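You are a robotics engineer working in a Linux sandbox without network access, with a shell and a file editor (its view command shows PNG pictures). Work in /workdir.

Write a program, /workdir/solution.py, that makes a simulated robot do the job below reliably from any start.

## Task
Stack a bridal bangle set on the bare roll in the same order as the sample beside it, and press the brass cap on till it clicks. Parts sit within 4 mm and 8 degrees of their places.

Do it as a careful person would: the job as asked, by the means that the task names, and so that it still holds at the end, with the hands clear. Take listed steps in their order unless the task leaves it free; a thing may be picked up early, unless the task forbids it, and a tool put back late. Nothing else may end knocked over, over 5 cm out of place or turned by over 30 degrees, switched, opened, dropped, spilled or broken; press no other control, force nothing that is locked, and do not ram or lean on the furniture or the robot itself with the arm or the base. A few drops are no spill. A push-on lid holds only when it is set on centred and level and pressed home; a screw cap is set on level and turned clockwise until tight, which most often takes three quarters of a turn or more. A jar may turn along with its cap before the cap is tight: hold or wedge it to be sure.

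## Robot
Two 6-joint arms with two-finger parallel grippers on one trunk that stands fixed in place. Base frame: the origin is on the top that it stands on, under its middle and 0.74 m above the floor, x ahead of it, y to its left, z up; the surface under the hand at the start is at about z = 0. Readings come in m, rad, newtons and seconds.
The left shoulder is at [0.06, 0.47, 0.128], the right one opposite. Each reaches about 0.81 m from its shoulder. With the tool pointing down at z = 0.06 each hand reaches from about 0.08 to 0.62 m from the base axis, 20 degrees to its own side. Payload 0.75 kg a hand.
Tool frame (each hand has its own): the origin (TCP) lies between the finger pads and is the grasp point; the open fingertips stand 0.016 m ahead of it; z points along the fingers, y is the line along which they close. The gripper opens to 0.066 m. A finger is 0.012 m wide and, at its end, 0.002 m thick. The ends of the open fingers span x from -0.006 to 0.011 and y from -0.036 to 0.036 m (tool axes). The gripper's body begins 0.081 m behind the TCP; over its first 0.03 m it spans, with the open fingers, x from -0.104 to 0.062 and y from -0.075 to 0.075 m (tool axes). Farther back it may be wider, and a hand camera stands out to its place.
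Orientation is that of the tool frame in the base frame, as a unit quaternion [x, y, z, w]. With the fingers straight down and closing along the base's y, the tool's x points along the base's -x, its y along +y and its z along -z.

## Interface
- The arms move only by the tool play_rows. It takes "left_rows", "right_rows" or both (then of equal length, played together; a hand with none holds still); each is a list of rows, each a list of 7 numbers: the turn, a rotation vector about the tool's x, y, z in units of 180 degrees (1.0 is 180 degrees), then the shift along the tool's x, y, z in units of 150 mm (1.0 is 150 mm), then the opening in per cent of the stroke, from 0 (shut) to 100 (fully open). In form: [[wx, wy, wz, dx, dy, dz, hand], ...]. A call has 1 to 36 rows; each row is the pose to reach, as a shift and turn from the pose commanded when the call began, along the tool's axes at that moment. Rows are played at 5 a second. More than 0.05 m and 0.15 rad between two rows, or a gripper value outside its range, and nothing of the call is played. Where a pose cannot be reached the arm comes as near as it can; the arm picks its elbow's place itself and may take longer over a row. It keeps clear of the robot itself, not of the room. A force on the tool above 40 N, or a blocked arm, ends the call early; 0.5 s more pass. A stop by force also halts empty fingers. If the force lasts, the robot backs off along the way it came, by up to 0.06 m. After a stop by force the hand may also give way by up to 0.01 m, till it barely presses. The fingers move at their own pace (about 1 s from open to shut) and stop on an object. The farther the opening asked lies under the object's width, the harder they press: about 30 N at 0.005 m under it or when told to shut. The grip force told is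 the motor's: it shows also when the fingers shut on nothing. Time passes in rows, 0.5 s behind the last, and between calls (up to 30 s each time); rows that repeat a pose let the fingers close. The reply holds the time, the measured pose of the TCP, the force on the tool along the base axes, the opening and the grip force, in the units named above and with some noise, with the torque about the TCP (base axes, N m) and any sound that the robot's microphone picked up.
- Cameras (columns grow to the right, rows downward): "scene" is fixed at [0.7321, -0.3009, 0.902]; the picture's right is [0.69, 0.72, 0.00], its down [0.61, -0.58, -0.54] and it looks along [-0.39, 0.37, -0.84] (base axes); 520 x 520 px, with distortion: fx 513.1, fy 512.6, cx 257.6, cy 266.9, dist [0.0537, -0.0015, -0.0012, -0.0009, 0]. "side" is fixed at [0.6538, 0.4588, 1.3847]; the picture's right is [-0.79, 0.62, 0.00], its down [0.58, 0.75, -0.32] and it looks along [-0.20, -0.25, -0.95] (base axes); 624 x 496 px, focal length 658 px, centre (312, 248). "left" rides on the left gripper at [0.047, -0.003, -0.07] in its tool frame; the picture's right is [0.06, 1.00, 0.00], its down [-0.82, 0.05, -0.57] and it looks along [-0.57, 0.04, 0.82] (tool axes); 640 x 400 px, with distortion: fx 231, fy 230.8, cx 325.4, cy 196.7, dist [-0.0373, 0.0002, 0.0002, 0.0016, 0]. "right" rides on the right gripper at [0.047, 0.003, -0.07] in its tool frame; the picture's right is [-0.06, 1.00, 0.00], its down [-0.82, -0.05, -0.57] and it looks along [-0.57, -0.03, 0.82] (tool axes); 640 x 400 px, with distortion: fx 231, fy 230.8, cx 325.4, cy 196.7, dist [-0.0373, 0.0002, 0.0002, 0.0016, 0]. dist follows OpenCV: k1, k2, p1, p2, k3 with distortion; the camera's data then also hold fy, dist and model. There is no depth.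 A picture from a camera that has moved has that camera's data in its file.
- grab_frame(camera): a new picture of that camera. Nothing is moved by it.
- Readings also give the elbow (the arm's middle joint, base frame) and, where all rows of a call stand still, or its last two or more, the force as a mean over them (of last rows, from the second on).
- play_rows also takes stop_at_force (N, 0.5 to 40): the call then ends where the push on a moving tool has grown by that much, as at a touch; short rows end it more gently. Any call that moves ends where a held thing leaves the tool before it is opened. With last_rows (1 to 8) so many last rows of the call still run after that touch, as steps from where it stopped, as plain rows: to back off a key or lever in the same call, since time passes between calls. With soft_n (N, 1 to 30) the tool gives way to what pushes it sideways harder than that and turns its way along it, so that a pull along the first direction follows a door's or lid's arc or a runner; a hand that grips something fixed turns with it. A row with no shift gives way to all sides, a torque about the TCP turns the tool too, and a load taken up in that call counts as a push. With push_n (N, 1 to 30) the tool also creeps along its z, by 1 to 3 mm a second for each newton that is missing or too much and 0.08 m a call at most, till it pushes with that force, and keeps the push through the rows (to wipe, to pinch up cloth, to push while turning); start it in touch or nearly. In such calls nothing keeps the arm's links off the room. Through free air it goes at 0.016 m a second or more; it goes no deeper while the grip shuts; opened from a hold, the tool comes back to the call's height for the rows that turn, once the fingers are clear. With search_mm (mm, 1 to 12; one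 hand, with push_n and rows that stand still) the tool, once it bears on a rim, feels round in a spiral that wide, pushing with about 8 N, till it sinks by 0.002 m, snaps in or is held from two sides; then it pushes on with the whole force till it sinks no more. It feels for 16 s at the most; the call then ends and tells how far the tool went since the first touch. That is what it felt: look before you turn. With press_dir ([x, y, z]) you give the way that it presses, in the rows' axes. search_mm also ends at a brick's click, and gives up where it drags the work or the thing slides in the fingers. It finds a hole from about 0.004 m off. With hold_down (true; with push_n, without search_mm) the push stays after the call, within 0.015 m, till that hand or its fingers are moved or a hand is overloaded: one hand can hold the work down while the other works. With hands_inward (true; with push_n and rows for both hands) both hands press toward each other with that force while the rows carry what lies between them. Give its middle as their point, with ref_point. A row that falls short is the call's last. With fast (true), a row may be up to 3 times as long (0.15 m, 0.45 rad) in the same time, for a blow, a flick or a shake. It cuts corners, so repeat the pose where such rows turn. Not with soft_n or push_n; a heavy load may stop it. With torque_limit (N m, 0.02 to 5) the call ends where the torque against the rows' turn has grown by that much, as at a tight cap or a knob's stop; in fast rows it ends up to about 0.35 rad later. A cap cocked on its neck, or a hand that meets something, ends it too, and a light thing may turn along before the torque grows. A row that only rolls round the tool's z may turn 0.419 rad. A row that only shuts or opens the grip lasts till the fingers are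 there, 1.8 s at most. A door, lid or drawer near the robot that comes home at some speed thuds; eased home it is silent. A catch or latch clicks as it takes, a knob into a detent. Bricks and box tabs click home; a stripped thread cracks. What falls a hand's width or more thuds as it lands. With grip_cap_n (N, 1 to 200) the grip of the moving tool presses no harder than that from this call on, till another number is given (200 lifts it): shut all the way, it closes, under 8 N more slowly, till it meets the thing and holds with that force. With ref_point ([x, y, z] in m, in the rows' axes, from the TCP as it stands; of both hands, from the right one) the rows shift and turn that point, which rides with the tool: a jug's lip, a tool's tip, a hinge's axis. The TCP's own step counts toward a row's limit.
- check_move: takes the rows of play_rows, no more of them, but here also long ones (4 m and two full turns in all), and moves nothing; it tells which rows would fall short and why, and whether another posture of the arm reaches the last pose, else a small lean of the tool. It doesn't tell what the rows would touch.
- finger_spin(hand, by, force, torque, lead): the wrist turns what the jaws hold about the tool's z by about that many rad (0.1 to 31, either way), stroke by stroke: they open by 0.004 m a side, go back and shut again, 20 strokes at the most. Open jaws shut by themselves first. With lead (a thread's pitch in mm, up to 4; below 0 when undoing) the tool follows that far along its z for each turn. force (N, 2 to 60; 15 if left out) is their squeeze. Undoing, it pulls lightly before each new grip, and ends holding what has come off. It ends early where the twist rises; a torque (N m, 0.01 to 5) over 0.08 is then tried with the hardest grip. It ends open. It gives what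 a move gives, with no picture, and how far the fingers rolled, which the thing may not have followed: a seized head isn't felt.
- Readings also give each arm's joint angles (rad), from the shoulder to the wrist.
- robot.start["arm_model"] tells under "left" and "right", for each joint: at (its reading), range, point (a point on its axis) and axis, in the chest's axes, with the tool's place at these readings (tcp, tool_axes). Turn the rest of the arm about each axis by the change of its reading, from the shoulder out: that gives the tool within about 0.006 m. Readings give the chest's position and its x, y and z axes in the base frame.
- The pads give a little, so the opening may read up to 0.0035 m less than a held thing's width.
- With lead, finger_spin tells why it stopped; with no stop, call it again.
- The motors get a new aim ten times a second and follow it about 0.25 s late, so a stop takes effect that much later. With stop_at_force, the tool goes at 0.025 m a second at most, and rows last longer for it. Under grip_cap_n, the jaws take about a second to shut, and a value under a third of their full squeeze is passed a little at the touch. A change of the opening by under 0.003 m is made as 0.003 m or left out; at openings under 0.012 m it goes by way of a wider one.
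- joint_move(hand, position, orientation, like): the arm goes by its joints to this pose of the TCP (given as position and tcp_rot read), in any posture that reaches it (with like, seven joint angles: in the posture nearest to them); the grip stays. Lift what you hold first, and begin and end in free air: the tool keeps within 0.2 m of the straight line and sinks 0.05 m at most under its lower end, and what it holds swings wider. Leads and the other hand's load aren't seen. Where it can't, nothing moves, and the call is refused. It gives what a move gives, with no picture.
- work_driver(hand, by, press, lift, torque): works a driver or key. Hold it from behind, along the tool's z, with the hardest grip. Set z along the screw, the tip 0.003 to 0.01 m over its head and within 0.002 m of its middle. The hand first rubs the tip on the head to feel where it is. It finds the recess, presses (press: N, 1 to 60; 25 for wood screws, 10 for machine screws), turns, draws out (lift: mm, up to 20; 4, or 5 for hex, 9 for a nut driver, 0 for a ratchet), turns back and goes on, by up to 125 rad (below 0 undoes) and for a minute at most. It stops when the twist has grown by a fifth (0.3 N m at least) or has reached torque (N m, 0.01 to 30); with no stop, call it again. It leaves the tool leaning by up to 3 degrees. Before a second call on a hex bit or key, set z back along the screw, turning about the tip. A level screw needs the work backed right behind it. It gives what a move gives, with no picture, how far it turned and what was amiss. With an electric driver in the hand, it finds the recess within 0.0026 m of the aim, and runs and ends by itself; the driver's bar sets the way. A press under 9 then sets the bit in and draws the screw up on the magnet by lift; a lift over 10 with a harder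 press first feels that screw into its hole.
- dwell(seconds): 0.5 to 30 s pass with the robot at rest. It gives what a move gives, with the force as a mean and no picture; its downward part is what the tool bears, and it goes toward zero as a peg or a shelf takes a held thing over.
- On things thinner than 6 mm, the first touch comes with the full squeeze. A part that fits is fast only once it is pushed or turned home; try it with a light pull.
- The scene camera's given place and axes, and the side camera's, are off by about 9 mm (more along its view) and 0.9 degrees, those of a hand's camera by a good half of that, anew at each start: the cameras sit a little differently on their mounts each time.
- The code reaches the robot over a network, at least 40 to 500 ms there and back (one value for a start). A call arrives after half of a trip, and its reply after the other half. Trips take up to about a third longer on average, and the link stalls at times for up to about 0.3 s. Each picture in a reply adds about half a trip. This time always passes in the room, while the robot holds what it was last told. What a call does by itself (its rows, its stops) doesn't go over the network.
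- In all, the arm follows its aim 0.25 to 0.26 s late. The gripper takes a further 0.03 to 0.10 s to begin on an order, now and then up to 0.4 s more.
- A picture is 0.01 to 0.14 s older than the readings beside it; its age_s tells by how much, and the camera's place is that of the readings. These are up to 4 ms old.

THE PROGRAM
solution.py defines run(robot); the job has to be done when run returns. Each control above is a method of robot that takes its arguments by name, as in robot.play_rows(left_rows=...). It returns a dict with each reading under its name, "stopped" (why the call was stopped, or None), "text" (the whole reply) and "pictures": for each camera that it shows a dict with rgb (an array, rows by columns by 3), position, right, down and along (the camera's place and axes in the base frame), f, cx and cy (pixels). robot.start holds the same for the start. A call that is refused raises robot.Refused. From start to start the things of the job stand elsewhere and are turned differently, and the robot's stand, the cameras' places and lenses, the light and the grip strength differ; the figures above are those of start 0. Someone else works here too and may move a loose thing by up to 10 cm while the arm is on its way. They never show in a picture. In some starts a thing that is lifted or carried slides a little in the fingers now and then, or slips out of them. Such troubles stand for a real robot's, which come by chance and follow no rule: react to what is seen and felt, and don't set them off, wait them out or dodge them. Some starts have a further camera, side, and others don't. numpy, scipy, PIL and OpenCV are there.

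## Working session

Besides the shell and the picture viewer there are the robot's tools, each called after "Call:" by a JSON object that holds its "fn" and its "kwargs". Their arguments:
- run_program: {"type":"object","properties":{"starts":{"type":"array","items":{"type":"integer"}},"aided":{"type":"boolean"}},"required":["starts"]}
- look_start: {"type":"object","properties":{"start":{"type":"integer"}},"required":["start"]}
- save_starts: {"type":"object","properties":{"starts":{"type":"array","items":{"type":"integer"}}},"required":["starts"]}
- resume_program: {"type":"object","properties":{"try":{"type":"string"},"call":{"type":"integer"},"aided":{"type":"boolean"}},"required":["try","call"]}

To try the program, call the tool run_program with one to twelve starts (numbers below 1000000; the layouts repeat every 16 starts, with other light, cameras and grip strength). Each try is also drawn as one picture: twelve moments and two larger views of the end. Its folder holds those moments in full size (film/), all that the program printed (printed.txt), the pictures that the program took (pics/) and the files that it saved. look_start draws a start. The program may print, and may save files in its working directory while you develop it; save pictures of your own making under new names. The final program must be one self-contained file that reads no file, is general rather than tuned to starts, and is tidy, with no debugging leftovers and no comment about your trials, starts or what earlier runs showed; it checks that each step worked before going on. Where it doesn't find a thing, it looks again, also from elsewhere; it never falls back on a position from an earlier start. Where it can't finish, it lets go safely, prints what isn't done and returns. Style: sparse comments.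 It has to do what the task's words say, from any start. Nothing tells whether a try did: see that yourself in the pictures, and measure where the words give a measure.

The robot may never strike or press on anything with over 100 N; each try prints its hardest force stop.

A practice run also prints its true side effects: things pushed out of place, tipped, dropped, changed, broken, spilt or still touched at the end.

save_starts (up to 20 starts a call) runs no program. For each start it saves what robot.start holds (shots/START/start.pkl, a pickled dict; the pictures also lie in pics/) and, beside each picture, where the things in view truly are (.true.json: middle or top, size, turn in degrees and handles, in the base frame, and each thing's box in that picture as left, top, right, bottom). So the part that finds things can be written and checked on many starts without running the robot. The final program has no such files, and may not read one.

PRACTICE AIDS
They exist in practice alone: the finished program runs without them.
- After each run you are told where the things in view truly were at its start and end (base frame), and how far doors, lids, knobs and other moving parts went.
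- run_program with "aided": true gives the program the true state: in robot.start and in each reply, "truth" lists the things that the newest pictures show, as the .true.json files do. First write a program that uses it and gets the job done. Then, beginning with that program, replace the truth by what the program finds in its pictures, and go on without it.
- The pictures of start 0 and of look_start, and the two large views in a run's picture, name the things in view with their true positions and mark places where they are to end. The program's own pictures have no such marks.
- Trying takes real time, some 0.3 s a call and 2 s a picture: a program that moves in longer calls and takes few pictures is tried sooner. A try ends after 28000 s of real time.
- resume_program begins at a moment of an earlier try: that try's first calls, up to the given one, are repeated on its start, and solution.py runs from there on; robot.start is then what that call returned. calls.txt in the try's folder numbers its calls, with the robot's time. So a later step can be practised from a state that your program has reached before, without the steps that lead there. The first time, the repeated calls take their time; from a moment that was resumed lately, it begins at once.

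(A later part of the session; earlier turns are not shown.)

View /workdir/v/sc0.png

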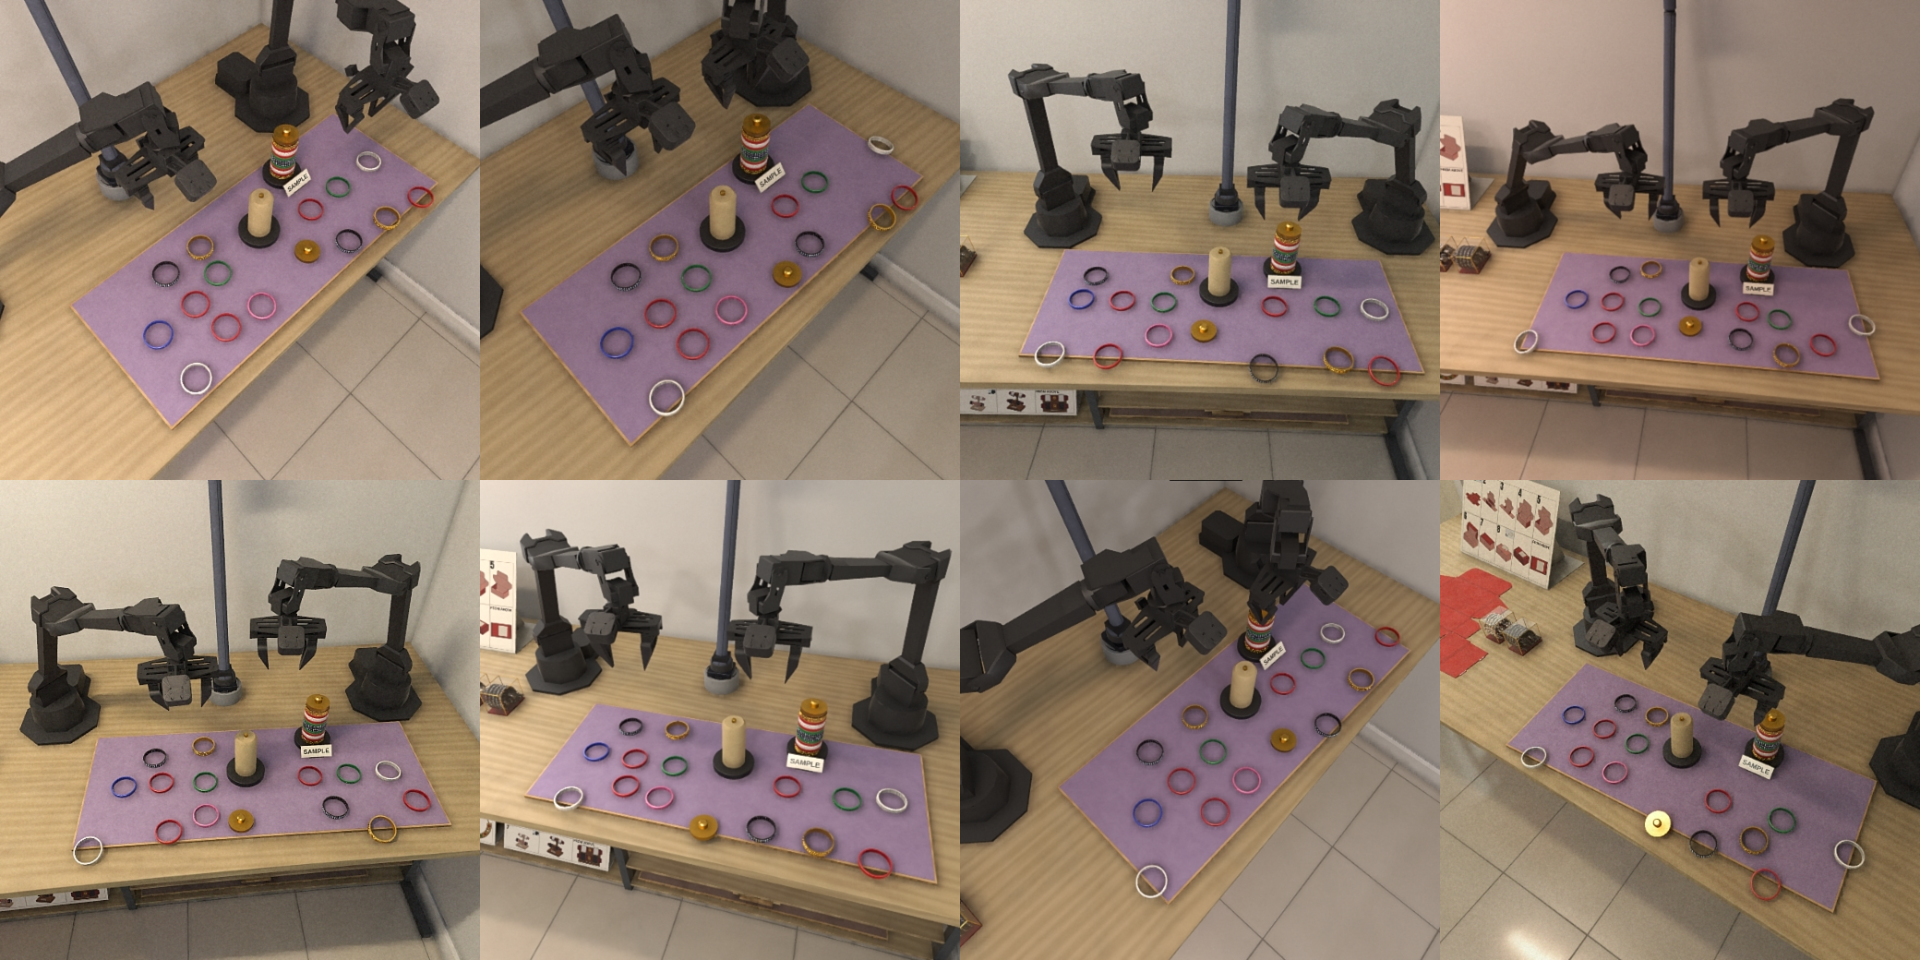

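View /workdir/v/sc1.png

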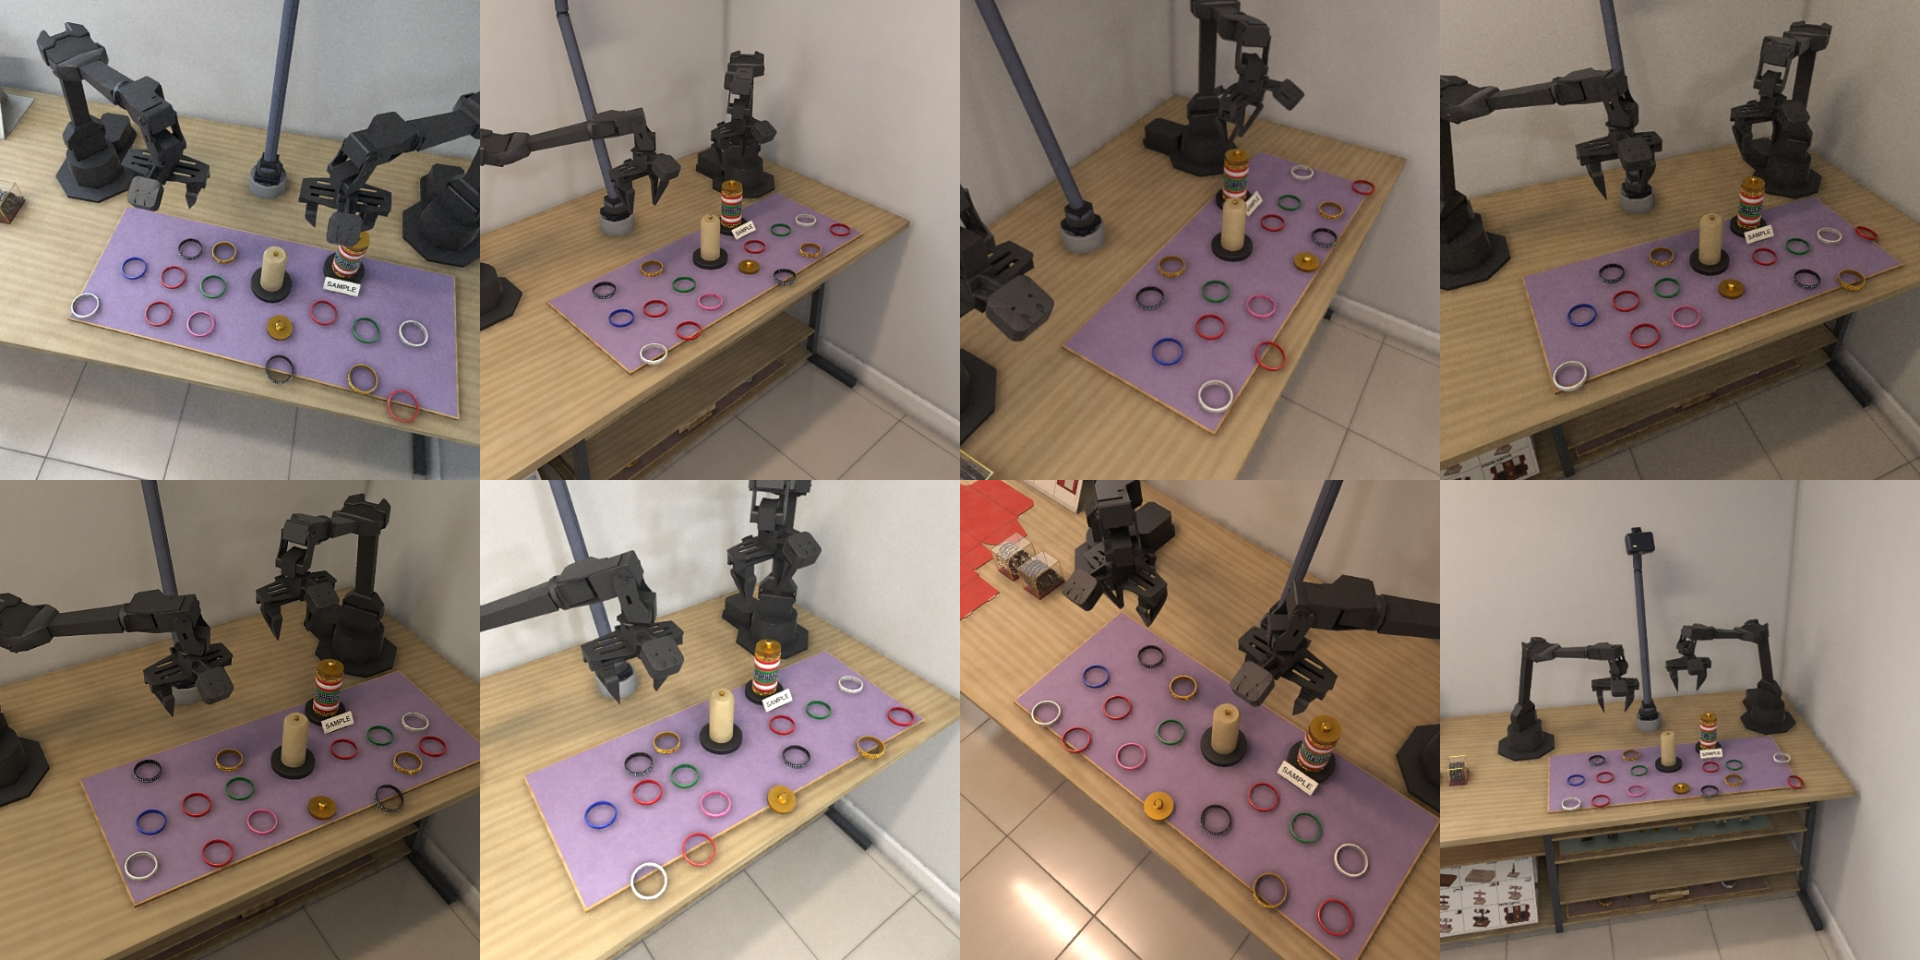

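```bash
cd /workdir; cat > crop.py <<'E'
import json,cv2,numpy as np,sys
def crops(name,cams,n=16,S=240):
    out=[]
    for s in range(n):
        for c in cams:
            d=json.load(open(f'shots/{s}/pics/000_{c}.true.json'))
            im=cv2.imread(f'shots/{s}/pics/000_{c}.png')
            for t in d['things']:
                if t['name']==name:
                    l,tp,r,b=t['box']; cx,cy=(l+r)/2,(tp+b)/2; h=int(max(r-l,b-tp)*1.1)
                    p=cv2.getRectSubPix(im,(h,h),(cx,cy)); out.append(cv2.resize(p,(S,S),interpolation=cv2.INTER_CUBIC))
    return out
def sheet(ims,w):
    ims=ims+[ims[0]*0]*(-len(ims)%w)
    return np.vstack([np.hstack(ims[i:i+w]) for i in range(0,len(ims),w)])
if __name__=='__main__':
    cv2.imwrite('v/a.png',sheet(crops('sample bangle set',['scene'],S=300),6))
    cv2.imwrite('v/b.png',sheet(crops('bare bangle roll',['left','right'])[:14]+crops('brass roll cap',['scene','left'])[:14],7))
E
python3 crop.py; grep -h "bare\|sample\|cap" dump.txt | sort | awk '{print}' | cut -c1-110; grep bangle dump.txt | grep -v "\[0.009," | cut -c1-110
```

```text
   bare bangle roll [0.31, 0.024, 0.078] [0.096, 0.096, 0.138] 88.0 [0.009, 0.147] 
   bare bangle roll [0.31, 0.118, 0.078] [0.096, 0.096, 0.138] 90.0 [0.009, 0.147] 
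   bare bangle roll [0.312, 0.097, 0.078] [0.096, 0.096, 0.138] 67.0 [0.009, 0.147] 
   bare bangle roll [0.315, 0.029, 0.078] [0.096, 0.096, 0.138] 85.0 [0.009, 0.147] 
   bare bangle roll [0.315, 0.063, 0.078] [0.096, 0.096, 0.138] 87.0 [0.009, 0.147] 
   bare bangle roll [0.315, 0.108, 0.078] [0.096, 0.096, 0.138] 90.0 [0.009, 0.147] 
   bare bangle roll [0.316, 0.024, 0.078] [0.096, 0.096, 0.138] 168.0 [0.009, 0.147] 
   bare bangle roll [0.317, 0.083, 0.078] [0.096, 0.096, 0.138] 90.0 [0.009, 0.147] 
   bare bangle roll [0.319, 0.147, 0.078] [0.096, 0.096, 0.138] 89.0 [0.009, 0.147] 
   bare bangle roll [0.32, -0.023, 0.078] [0.096, 0.096, 0.138] 89.0 [0.009, 0.147] 
   bare bangle roll [0.32, 0.073, 0.078] [0.096, 0.096, 0.138] 90.0 [0.009, 0.147] 
   bare bangle roll [0.321, -0.028, 0.078] [0.096, 0.096, 0.138] -42.0 [0.009, 0.147] 
   bare bangle roll [0.322, 0.071, 0.078] [0.096, 0.096, 0.138] 74.0 [0.009, 0.147] 
   bare bangle roll [0.323, 0.066, 0.078] [0.096, 0.096, 0.138] 91.0 [0.009, 0.147] 
   bare bangle roll [0.335, 0.148, 0.078] [0.096, 0.096, 0.138] 90.0 [0.009, 0.147] 
   bare bangle roll [0.338, 0.101, 0.078] [0.096, 0.096, 0.138] -156.0 [0.009, 0.147] 
   brass roll cap [0.412, 0.103, 0.021] [0.057, 0.055, 0.023] -90.0 [0.009, 0.032] 
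   brass roll cap [0.42, 0.119, 0.021] [0.057, 0.055, 0.023] 64.0 [0.009, 0.032] 
   brass roll cap [0.421, 0.099, 0.021] [0.057, 0.055, 0.023] -114.0 [0.009, 0.032] 
   brass roll cap [0.429, 0.066, 0.021] [0.057, 0.055, 0.023] -158.0 [0.009, 0.032] 
   brass roll cap [0.442, -0.058, 0.021] [0.057, 0.055, 0.023] 168.0 [0.009, 0.032] 
   brass roll cap [0.45, 0.185, 0.021] [0.057, 0.055, 0.023] -95.0 [0.009, 0.032] 
   brass roll cap [0.459, 0.054, 0.021] [0.057, 0.055, 0.023] -92.0 [0.009, 0.032] 
   brass roll cap [0.46, 0.003, 0.021] [0.057, 0.055, 0.023] -91.0 [0.009, 0.032] 
   brass roll cap [0.464, 0.039, 0.021] [0.057, 0.055, 0.023] -107.0 [0.009, 0.032] 
   brass roll cap [0.476, 0.086, 0.021] [0.057, 0.055, 0.023] -67.0 [0.009, 0.032] 
   brass roll cap [0.479, 0.04, 0.021] [0.057, 0.055, 0.023] -7.0 [0.009, 0.032] 
   brass roll cap [0.487, 0.186, 0.021] [0.057, 0.055, 0.023] -72.0 [0.009, 0.032] 
   brass roll cap [0.503, 0.068, 0.021] [0.057, 0.055, 0.023] 118.0 [0.009, 0.032] 
   brass roll cap [0.506, 0.091, 0.021] [0.057, 0.055, 0.023] 17.0 [0.009, 0.032] 
   brass roll cap [0.516, 0.032, 0.019] [0.057, 0.055, 0.023] 71.0 [-0.002, 0.04] 
   brass roll cap [0.521, 0.091, 0.02] [0.057, 0.055, 0.023] -84.0 [-0.001, 0.041] 
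   sample bangle set [0.226, 0.145, 0.085] [0.096, 0.112, 0.152] 94.0 [0.009, 0.162] 
   sample bangle set [0.229, 0.219, 0.085] [0.096, 0.112, 0.152] 89.0 [0.009, 0.162] 
   sample bangle set [0.235, 0.278, 0.085] [0.096, 0.112, 0.152] 90.0 [0.009, 0.162] 
   sample bangle set [0.24, 0.186, 0.085] [0.096, 0.112, 0.152] 88.0 [0.009, 0.162] 
   sample bangle set [0.24, 0.269, 0.085] [0.096, 0.112, 0.152] 90.0 [0.009, 0.162] 
   sample bangle set [0.241, 0.255, 0.085] [0.096, 0.112, 0.152] 89.0 [0.009, 0.162] 
   sample bangle set [0.242, 0.243, 0.085] [0.096, 0.112, 0.152] 90.0 [0.009, 0.162] 
   sample bangle set [0.246, 0.225, 0.085] [0.096, 0.112, 0.152] 91.0 [0.009, 0.162] 
   sample bangle set [0.246, 0.234, 0.085] [0.096, 0.112, 0.152] 90.0 [0.009, 0.162] 
   sample bangle set [0.247, 0.309, 0.085] [0.096, 0.112, 0.152] 89.0 [0.009, 0.162] 
   sample bangle set [0.248, 0.226, 0.085] [0.096, 0.112, 0.152] 87.0 [0.009, 0.162] 
   sample bangle set [0.249, 0.139, 0.085] [0.096, 0.112, 0.152] 89.0 [0.009, 0.162] 
   sample bangle set [0.249, 0.202, 0.085] [0.096, 0.112, 0.152] 88.0 [0.009, 0.162] 
   sample bangle set [0.252, 0.28, 0.085] [0.096, 0.112, 0.152] 87.0 [0.009, 0.162] 
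   sample bangle set [0.256, 0.223, 0.085] [0.096, 0.112, 0.152] 88.0 [0.009, 0.162] 
   sample bangle set [0.26, 0.308, 0.085] [0.096, 0.112, 0.152] 90.0 [0.009, 0.162] 
   beaded gold bangle [0.531, 0.287, 0.014] [0.06, 0.059, 0.012] 165.0 [-0.002, 0.03] 
   carved white bangle [0.407, 0.461, 0.013] [0.06, 0.059, 0.01] -42.0 [-0.003, 0.03] 
   red bangle [0.535, 0.368, 0.012] [0.06, 0.059, 0.008] -2.0 [0.0, 0.023] 
   red bangle [0.53, 0.309, 0.013] [0.06, 0.059, 0.008] -102.0 [-0.001, 0.026] 
   studded black bangle [0.532, 0.067, 0.012] [0.06, 0.059, 0.01] -114.0 [-0.002, 0.026] 
   carved white bangle [0.492, -0.29, 0.013] [0.06, 0.059, 0.01] 36.0 [0.0, 0.026] 
   beaded gold bangle [0.51, 0.312, 0.014] [0.06, 0.059, 0.012] -161.0 [-0.002, 0.03] 
   carved white bangle [0.5, -0.328, 0.012] [0.06, 0.059, 0.01] 117.0 [-0.003, 0.027] 
   red bangle [0.505, 0.289, 0.01] [0.06, 0.059, 0.008] 99.0 [0.0, 0.021] 
   red bangle [0.533, 0.364, 0.012] [0.06, 0.059, 0.008] -93.0 [0.0, 0.024] 
   red bangle [0.523, -0.088, 0.011] [0.06, 0.059, 0.008] -137.0 [-0.003, 0.024] 
   red bangle [0.389, 0.489, 0.013] [0.06, 0.059, 0.008] -101.0 [-0.002, 0.027] 
   studded black bangle [0.518, 0.222, 0.014] [0.06, 0.059, 0.01] -60.0 [-0.003, 0.03] 
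   carved white bangle [0.515, -0.205, 0.011] [0.06, 0.059, 0.01] -169.0 [-0.001, 0.024] 
   red bangle [0.515, -0.102, 0.012] [0.06, 0.059, 0.008] -84.0 [-0.001, 0.024] 
   red bangle [0.501, 0.427, 0.012] [0.06, 0.059, 0.008] 0.0 [-0.003, 0.028] Traceback (most recent call last):
  File "/workdir/crop.py", line 18, in <module>
    cv2.imwrite('v/b.png',sheet(crops('bare bangle roll',['left','right'])[:14]+crops('brass roll cap',['scene','left'])[:14],7))
                                ~~~~~^^^^^^^^^^^^^^^^^^^^^^^^^^^^^^^^^^^^^
  File "/workdir/crop.py", line 10, in crops
    l,tp,r,b=t['box']; cx,cy=(l+r)/2,(tp+b)/2; h=int(max(r-l,b-tp)*1.1)
             ~^^^^^^^
KeyError: 'box'
```

View /workdir/v/a.png

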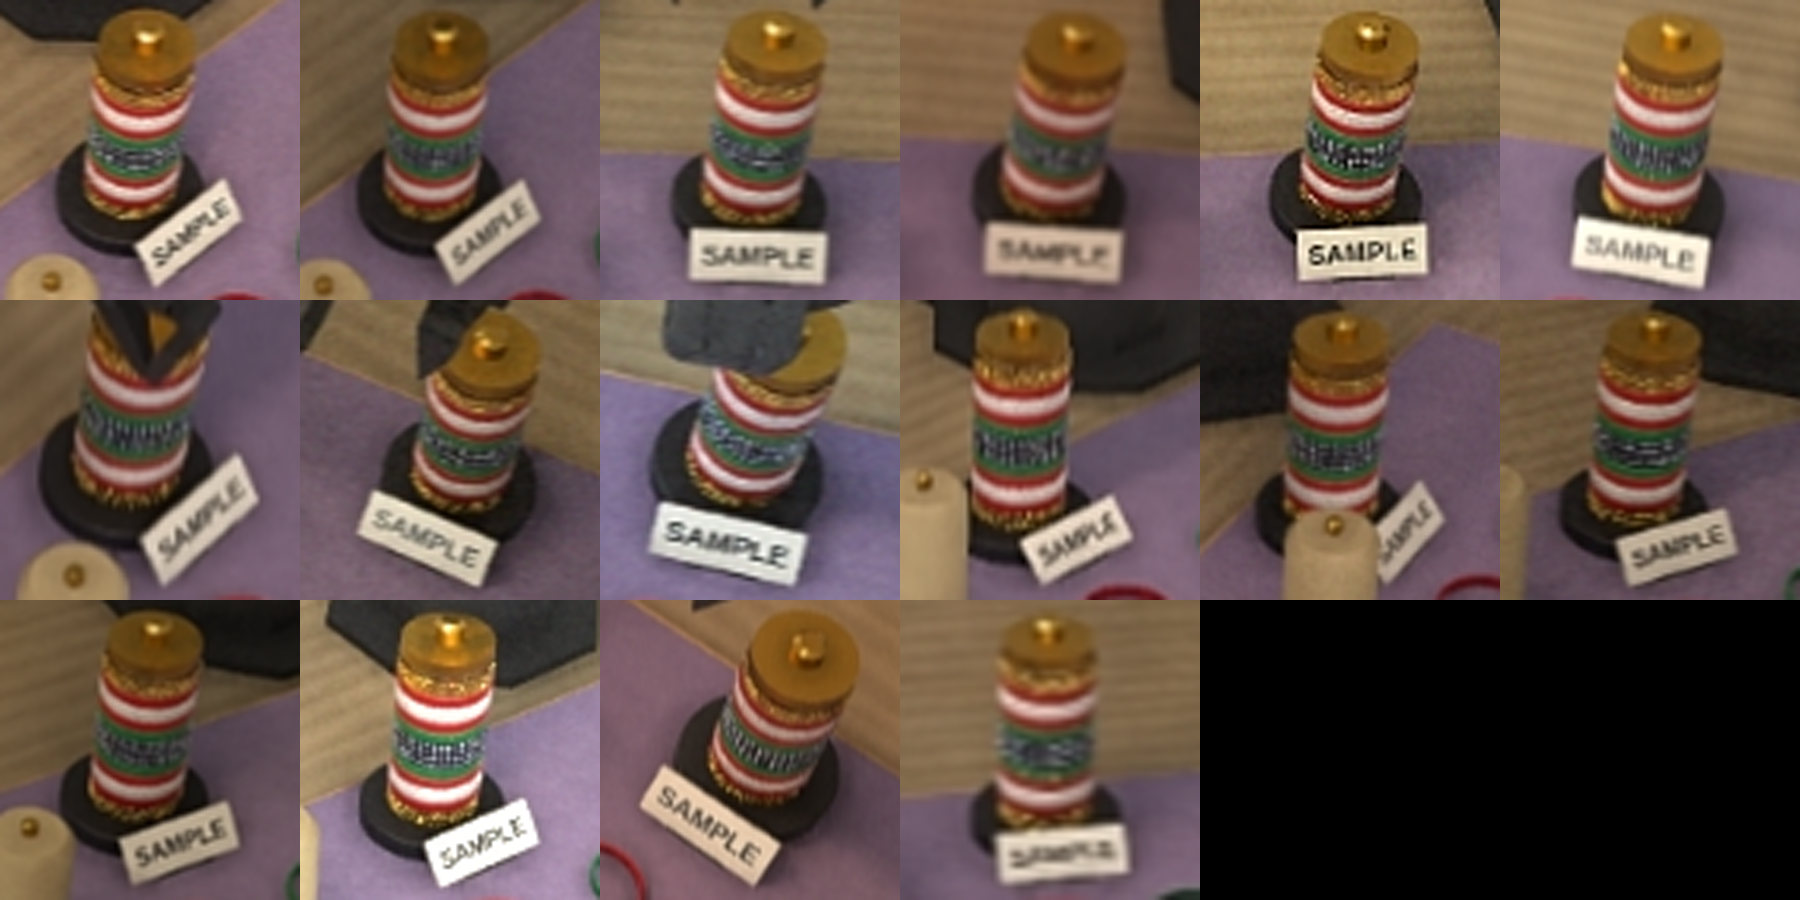

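View /workdir/v/b.png

```text
The path /workdir/v/b.png does not exist. Please provide a valid path.
```

```bash
cd /workdir; sed -i "s/if t\['name'\]==name:/if t['name']==name and 'box' in t:/" crop.py; python3 crop.py; grep "{" dump.txt | head; python3 -c "
import pickle,numpy as np
for s in range(16):
    st=pickle.load(open(f'shots/{s}/start.pkl','rb'))
    p=st['pictures']
    print(s,p['scene']['position'],p['scene']['f'],p['side']['position'],p['side']['f'],p['left']['f'],p['left']['cx'],p['left']['cy'],p['left']['dist'][0],p['right']['f'],st['arm_model']['left']['point'][0],st['arm_model']['right']['point'][0])
"
python3 -c "
import cv2,numpy as np
ims=[cv2.imread(f'shots/{s}/pics/000_{c}.png') for s in [1,2,4,7,12,14] for c in ['right','left']]
cv2.imwrite('v/c.png',np.vstack([np.hstack(ims[i:i+3]) for i in range(0,12,3)]))"
```

```text
0 [ 0.7321 -0.3009  0.902 ] 513.1 [0.6538 0.4588 1.3847] 657.5 231.0 325.4 196.7 -0.0373 231.0 [0.06, 0.47, -0.048] [0.06, -0.47, -0.048]
1 [ 0.7457 -0.4187  0.8897] 560.0 [0.4119 0.1406 1.1522] 444.6 231.0 325.4 196.7 -0.0373 231.0 [0.06, 0.47, -0.048] [0.06, -0.47, -0.048]
2 [ 1.0511 -0.0478  0.7997] 471.7 [ 0.527  -0.1404  1.1189] 553.7 231.0 325.4 196.7 -0.0373 231.0 [0.06, 0.47, -0.048] [0.06, -0.47, -0.048]
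3 [1.0201 0.1389 0.8598] 435.7 [ 0.6496 -0.2079  1.4441] 681.4 231.0 325.4 196.7 -0.0373 231.0 [0.06, 0.47, -0.048] [0.06, -0.47, -0.048]
4 [ 1.0068 -0.0539  0.8412] 468.1 [0.254  0.1378 1.1516] 497.4 231.0 325.4 196.7 -0.0373 231.0 [0.06, 0.47, -0.048] [0.06, -0.47, -0.048]
5 [1.0242 0.2623 0.7556] 484.8 [0.4229 0.0762 1.1143] 654.7 231.0 325.4 196.7 -0.0373 231.0 [0.06, 0.47, -0.048] [0.06, -0.47, -0.048]
6 [ 0.6578 -0.4402  0.9651] 517.2 [0.7408 0.1212 1.451 ] 681.4 231.0 325.4 196.7 -0.0373 231.0 [0.06, 0.47, -0.048] [0.06, -0.47, -0.048]
7 [0.8713 0.3337 0.9285] 498.0 [ 0.7156 -0.0305  1.4474] 681.4 231.0 325.4 196.7 -0.0373 231.0 [0.06, 0.47, -0.048] [0.06, -0.47, -0.048]
8 [0.8608 0.078  0.9424] 486.6 [0.5629 0.438  1.3791] 681.4 231.0 325.4 196.7 -0.0373 231.0 [0.06, 0.47, -0.048] [0.06, -0.47, -0.048]
9 [ 1.376  -0.9503  1.0043] 701.7 [0.3762 0.1386 1.1424] 423.1 231.0 325.4 196.7 -0.0373 231.0 [0.06, 0.47, -0.048] [0.06, -0.47, -0.048]
10 [ 0.6898 -0.6755  0.8161] 560.7 [ 0.5827 -0.0118  1.1916] 610.6 231.0 325.4 196.7 -0.0373 231.0 [0.06, 0.47, -0.048] [0.06, -0.47, -0.048]
11 [ 1.0364 -0.332   0.7148] 491.4 [0.4589 0.2857 1.1535] 412.9 231.0 325.4 196.7 -0.0373 231.0 [0.06, 0.47, -0.048] [0.06, -0.47, -0.048]
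12 [ 1.1217 -0.452   1.0065] 685.0 [0.5139 0.248  1.0544] 519.9 231.0 325.4 196.7 -0.0373 231.0 [0.06, 0.47, -0.048] [0.06, -0.47, -0.048]
13 [ 0.8835 -0.3481  0.7443] 498.6 [0.587  0.1296 1.083 ] 602.2 231.0 325.4 196.7 -0.0373 231.0 [0.06, 0.47, -0.048] [0.06, -0.47, -0.048]
14 [0.7658 0.3588 0.97  ] 568.7 [0.2903 0.0121 1.135 ] 574.6 231.0 325.4 196.7 -0.0373 231.0 [0.06, 0.47, -0.048] [0.06, -0.47, -0.048]
15 [ 2.1912 -0.2975  1.2733] 701.7 [0.5254 0.2465 1.4752] 661.5 231.0 325.4 196.7 -0.0373 231.0 [0.06, 0.47, -0.048] [0.06, -0.47, -0.048]
```

View /workdir/v/b.png

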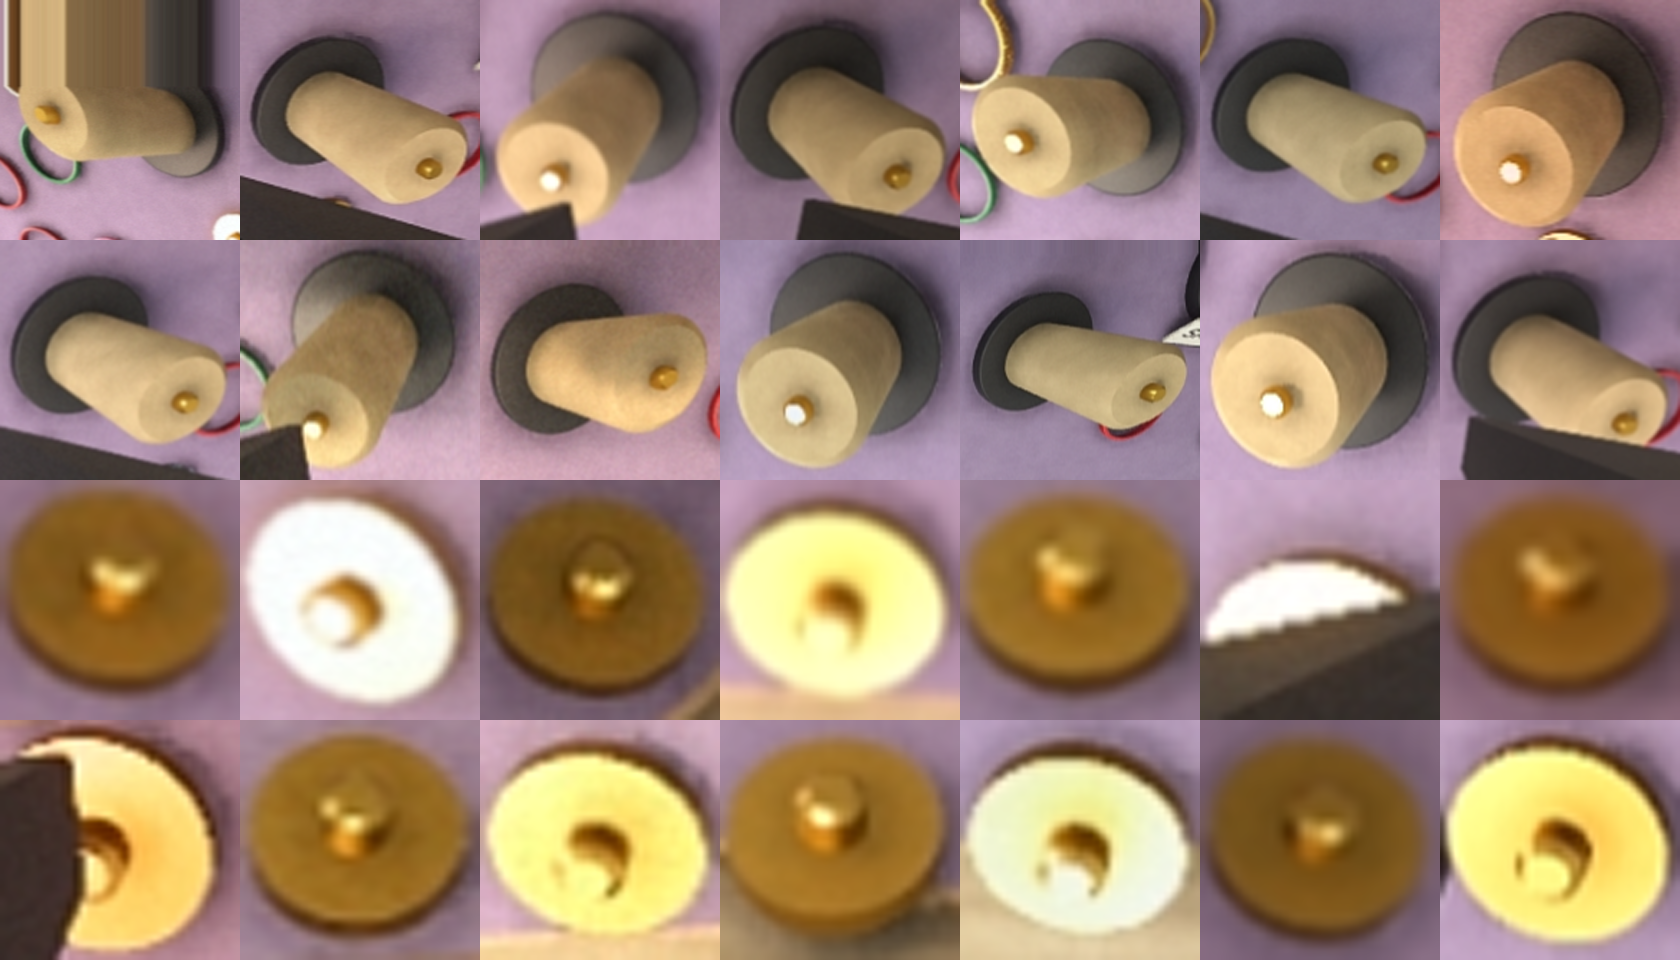

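View /workdir/v/c.png

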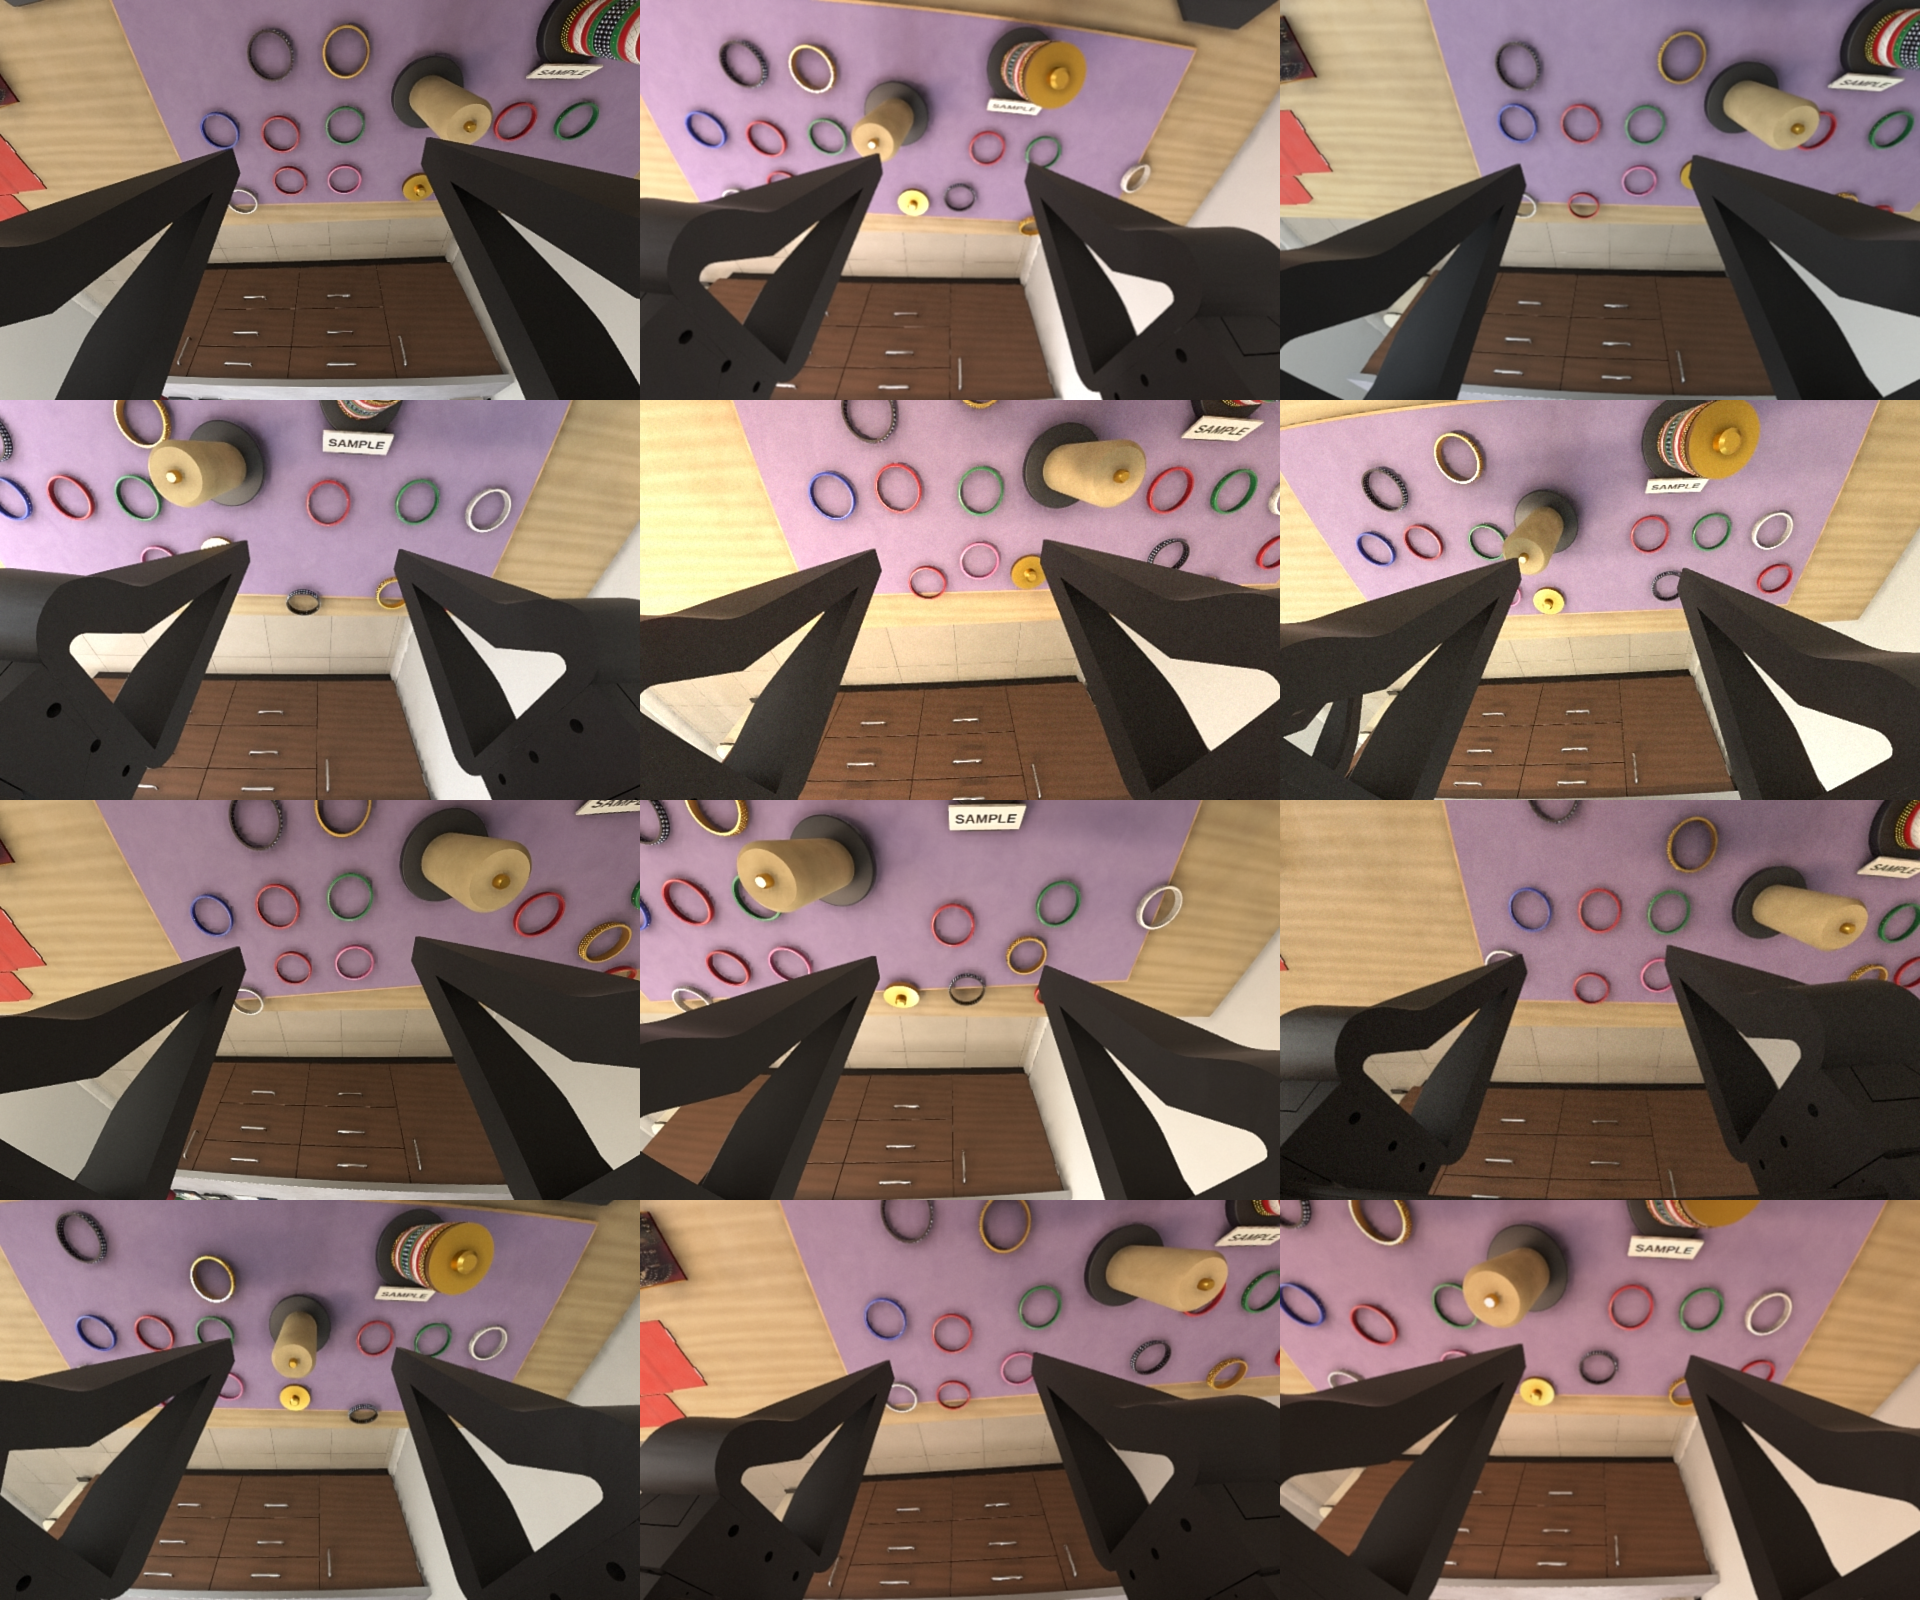

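```bash
cd /workdir; python3 -c "
import pickle,numpy as np
from scipy.spatial.transform import Rotation as R
np.set_printoptions(precision=4,suppress=True)
for s in range(6):
    st=pickle.load(open(f'shots/{s}/start.pkl','rb'))
    for h in ['left','right']:
        p=st['pictures'][h]; M=R.from_quat(st[h+'_tcp_rot']).as_matrix()
        print(s,h,M.T@(p['position']-st[h+'_position']),M.T@p['right'],M.T@p['along'])
"
cat > solution.py <<'E'
import numpy as np, time, pickle
from scipy.spatial.transform import Rotation as Rot
def run(robot):
    print([a for a in dir(robot) if not a.startswith('_')])
    print(robot.start.get('truth'))
    def show(r):
        print({k:v for k,v in r.items() if k.startswith('left') or k in('clock','stopped')}, list(r['pictures']), time.time()-t0)
    t0=time.time()
    r=robot.play_rows(left_rows=[[0,0,0,0,0,0,100]]*2); print(r['text']); print(list(r)); show(r)
    for o in (75,50,25,0,100):
        r=robot.play_rows(left_rows=[[0,0,0,0,0,0,o]]*2); show(r)
        r=robot.grab_frame(camera='left'); show(r)
    print(r['text'])
    r=robot.check_move(left_rows=[[0,0,0,-3,0,0,100]]); print(r)
    for d in [(0,0,.04),(0,0,.04),(0,0,.04),(0.002,0,0),(0.002,0,0),(0.002,0,0),(0.002,0,0),(-0.002,0,0),(-0.002,0,0),(-0.002,0,0),(-0.002,0,0),(-0.002,0,0),(0,.002,0),(0,.002,0),(0,.002,0),(0,.002,0),(0,-.002,0),(0,-.002,0),(0,-.002,0),(0,-.002,0),(0,-.002,0),(0,0,-.002),(0,0,-.002),(0,0,-.002),(0,0,-.002),(0,0,-.002)]:
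        r=robot.play_rows(left_rows=[[0,0,0,*(np.array(d)/.15),100]]*2); print(d); show(r)
    r=robot.grab_frame(camera='left')
    r=robot.joint_move(hand='left',position=[.377,.376,.09],orientation=[0,1,0,0]); print(r['text']); show(r)
    r=robot.grab_frame(camera='left')
    r=robot.dwell(seconds=2); show(r)
E
```

```text
0 left [ 0.0471 -0.0024 -0.0696] [ 0.0608  0.9982 -0.0002] [-0.5738  0.0351  0.8183]
0 right [ 0.0479  0.0026 -0.0695] [-0.0593  0.9982 -0.0004] [-0.5747 -0.0339  0.8175]
1 left [ 0.0476 -0.0028 -0.0694] [0.0599 0.9981 0.0008] [-0.5745  0.0338  0.8178]
1 right [ 0.0468  0.002  -0.0693] [-0.0601  0.9983  0.0002] [-0.5741 -0.0347  0.8181]
2 left [ 0.0469 -0.0027 -0.0695] [ 0.0592  0.9983 -0.0012] [-0.5731  0.0348  0.8187]
2 right [ 0.0476  0.0035 -0.0693] [-0.0607  0.9982 -0.0014] [-0.5737 -0.0337  0.8185]
3 left [ 0.0469 -0.0032 -0.0694] [0.0606 0.9981 0.0015] [-0.5736  0.0336  0.8185]
3 right [ 0.0475  0.0038 -0.0693] [-0.0577  0.9984  0.0029] [-0.5725 -0.0355  0.8191]
4 left [ 0.0473 -0.0032 -0.0695] [ 0.0607  0.9981 -0.001 ] [-0.5739  0.0358  0.8182]
4 right [ 0.0473  0.0033 -0.0691] [-0.0594  0.9983 -0.0011] [-0.5742 -0.0333  0.8181]
5 left [ 0.0475 -0.0028 -0.0696] [ 0.0583  0.9983 -0.0006] [-0.5739  0.034   0.8183]
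5 right [ 0.0467  0.0026 -0.0693] [-0.0614  0.9981  0.0004] [-0.5748 -0.0357  0.8175]
```

Call:
{"fn": "run_program", "kwargs": {"starts": [0], "aided": true}}

```text
start 0: the program ran to its end; ended at 50 s after 42 calls; force stops 0; side effects: none; picture: runs/002_start0/film.png
truly, at the start (base frame, m): bare bangle roll middle [0.335, 0.148, 0.078], turned 90.0 degrees; beaded gold bangle middle [0.279, 0.018, 0.015], turned 90.0 degrees; red bangle middle [0.532, 0.494, 0.013], turned 98.0 degrees; carved white bangle middle [0.497, -0.181, 0.014], turned 125.0 degrees; red bangle middle [0.377, 0.278, 0.013], turned 90.0 degrees; green bangle middle [0.354, 0.003, 0.013], turned 175.0 degrees; studded black bangle middle [0.496, 0.273, 0.014], turned 3.0 degrees; studded black bangle middle [0.279, -0.08, 0.014], turned 90.0 degrees; green bangle middle [0.377, 0.376, 0.013], turned 90.0 degrees; red bangle middle [0.377, -0.08, 0.013], turned 90.0 degrees; carved white bangle middle [0.377, 0.493, 0.014], turned -61.0 degrees; red bangle middle [0.459, -0.069, 0.013], turned -164.0 degrees; beaded gold bangle middle [0.515, 0.385, 0.015], turned -13.0 degrees; brass roll cap middle [0.45, 0.185, 0.021], turned -95.0 degrees; sample bangle set middle [0.26, 0.308, 0.085], turned 90.0 degrees; blue bangle middle [0.377, -0.178, 0.013], turned 90.0 degrees
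truly, at the end (base frame, m): bare bangle roll middle [0.335, 0.148, 0.078], turned 90.0 degrees; beaded gold bangle middle [0.279, 0.018, 0.015], turned 90.0 degrees; red bangle middle [0.532, 0.494, 0.013], turned 98.0 degrees; carved white bangle middle [0.497, -0.181, 0.014], turned 125.0 degrees; red bangle middle [0.377, 0.278, 0.013], turned 90.0 degrees; green bangle middle [0.354, 0.003, 0.013], turned 175.0 degrees; studded black bangle middle [0.496, 0.273, 0.014], turned 3.0 degrees; studded black bangle middle [0.279, -0.08, 0.014], turned 90.0 degrees; green bangle middle [0.377, 0.376, 0.013], turned 90.0 degrees; red bangle middle [0.377, -0.08, 0.013], turned 90.0 degrees; carved white bangle middle [0.377, 0.493, 0.014], turned -61.0 degrees; red bangle middle [0.459, -0.069, 0.013], turned -164.0 degrees; beaded gold bangle middle [0.515, 0.385, 0.015], turned -13.0 degrees; brass roll cap middle [0.45, 0.185, 0.021], turned -95.0 degrees; sample bangle set middle [0.26, 0.308, 0.085], turned 90.0 degrees; purple work board middle [0.365, 0.148, 0.005], turned 90.0 degrees
oints allow a turn about the tool's z of": [3.316, -2.618]} [] 23.18972134590149
(0, 0, -0.002)
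{'stopped': None, 'clock': 43.2, 'left_position': [0.4013, 0.3406, 0.1554], 'left_tcp_rot': [0.001, 1.0, 0.004, -0.003], 'left_wrist_force': [-5.7, 2.7, -2.9], 'left_torque': [-0.09, -0.25, 0.03], 'left_opening': 0.0661, 'left_finger_force': 0.0, 'left_joint angles': [0.363, 0.052, 0.0, 1.751, -0.003, 1.347, 0.363], 'left_elbow': [0.13, 0.443, 0.4241], "left joints allow a turn about the tool's z of": [3.316, -2.618]} [] 23.75831627845764
(0, 0, -0.002)
{'stopped': None, 'clock': 44.5, 'left_position': [0.401, 0.3407, 0.1561], 'left_tcp_rot': [0.001, 1.0, 0.004, -0.005], 'left_wrist_force': [-4.1, 2.0, -3.7], 'left_torque': [-0.14, -0.22, -0.02], 'left_opening': 0.0661, 'left_finger_force': 0.0, 'left_joint angles': [0.365, 0.052, 0.0, 1.749, -0.003, 1.353, 0.363], 'left_elbow': [0.13, 0.443, 0.4241], "left joints allow a turn about the tool's z of": [3.316, -2.618]} [] 24.55287480354309
clock: 46.4
left_position: [0.3757, 0.3759, 0.0797]
left_tcp_rot: [0.003, 1.0, 0.004, -0.016]
left_wrist_force: [8.8, -3.0, -0.9]
left_torque: [0.11, 0.16, -0.03]
left_opening: 0.0661
left_finger_force: 0.2
left_joint angles: [0.29, 0.049, 0.0, 2.03, 0.0, 1.098, 0.283]
left_elbow: [0.131, 0.449, 0.425]
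right_position: [0.2869, -0.042, 0.2661]
right_tcp_rot: [-0.001, 1.0, -0.005, -0.003]
right_wrist_force: [0.1, 0.4, -0.6]
right_torque: [-0.03, 0.04, -0.02]
right_opening: 0.0661
right_finger_force: 0.0
right_joint angles: [1.082, 0.56, 0.0, 0.618, 0.002, 1.976, 1.08]
right_elbow: [0.1581, -0.2849, 0.3511]
chest position: [0.0001, 0.0001, 0.1281]
chest axes: [[1.0, 0.0, 0.0], [0.0, 1.0, 0.0], [0.0, 0.0, 1.0]]
{'stopped': None, 'clock': 46.4, 'left_position': [0.3757, 0.3759, 0.0797], 'left_tcp_rot': [0.003, 1.0, 0.004, -0.016], 'left_wrist_force': [8.8, -3.0, -0.9], 'left_torque': [0.11, 0.16, -0.03], 'left_opening': 0.0661, 'left_finger_force': 0.2, 'left_joint angles': [0.29, 0.049, 0.0, 2.03, 0.0, 1.098, 0.283], 'left_elbow': [0.131, 0.449, 0.425]} [] 26.23103618621826
{'stopped': None, 'clock': 49.8, 'left_position': [0.3747, 0.3766, 0.0792], 'left_tcp_rot': [0.002, 1.0, 0.004, -0.016], 'left_wrist_force': [6.5, -2.4, -1.2], 'left_mean force': [7.41, -3.12, -1.16], 'left_torque': [0.1, 0.18, 0.01], 'left_opening': 0.0661, 'left_finger_force': 0.0, 'left_joint angles': [0.288, 0.045, 0.0, 2.035, 0.002, 1.096, 0.283], 'left_elbow': [0.1302, 0.4491, 0.4249]} [] 28.22936201095581
```

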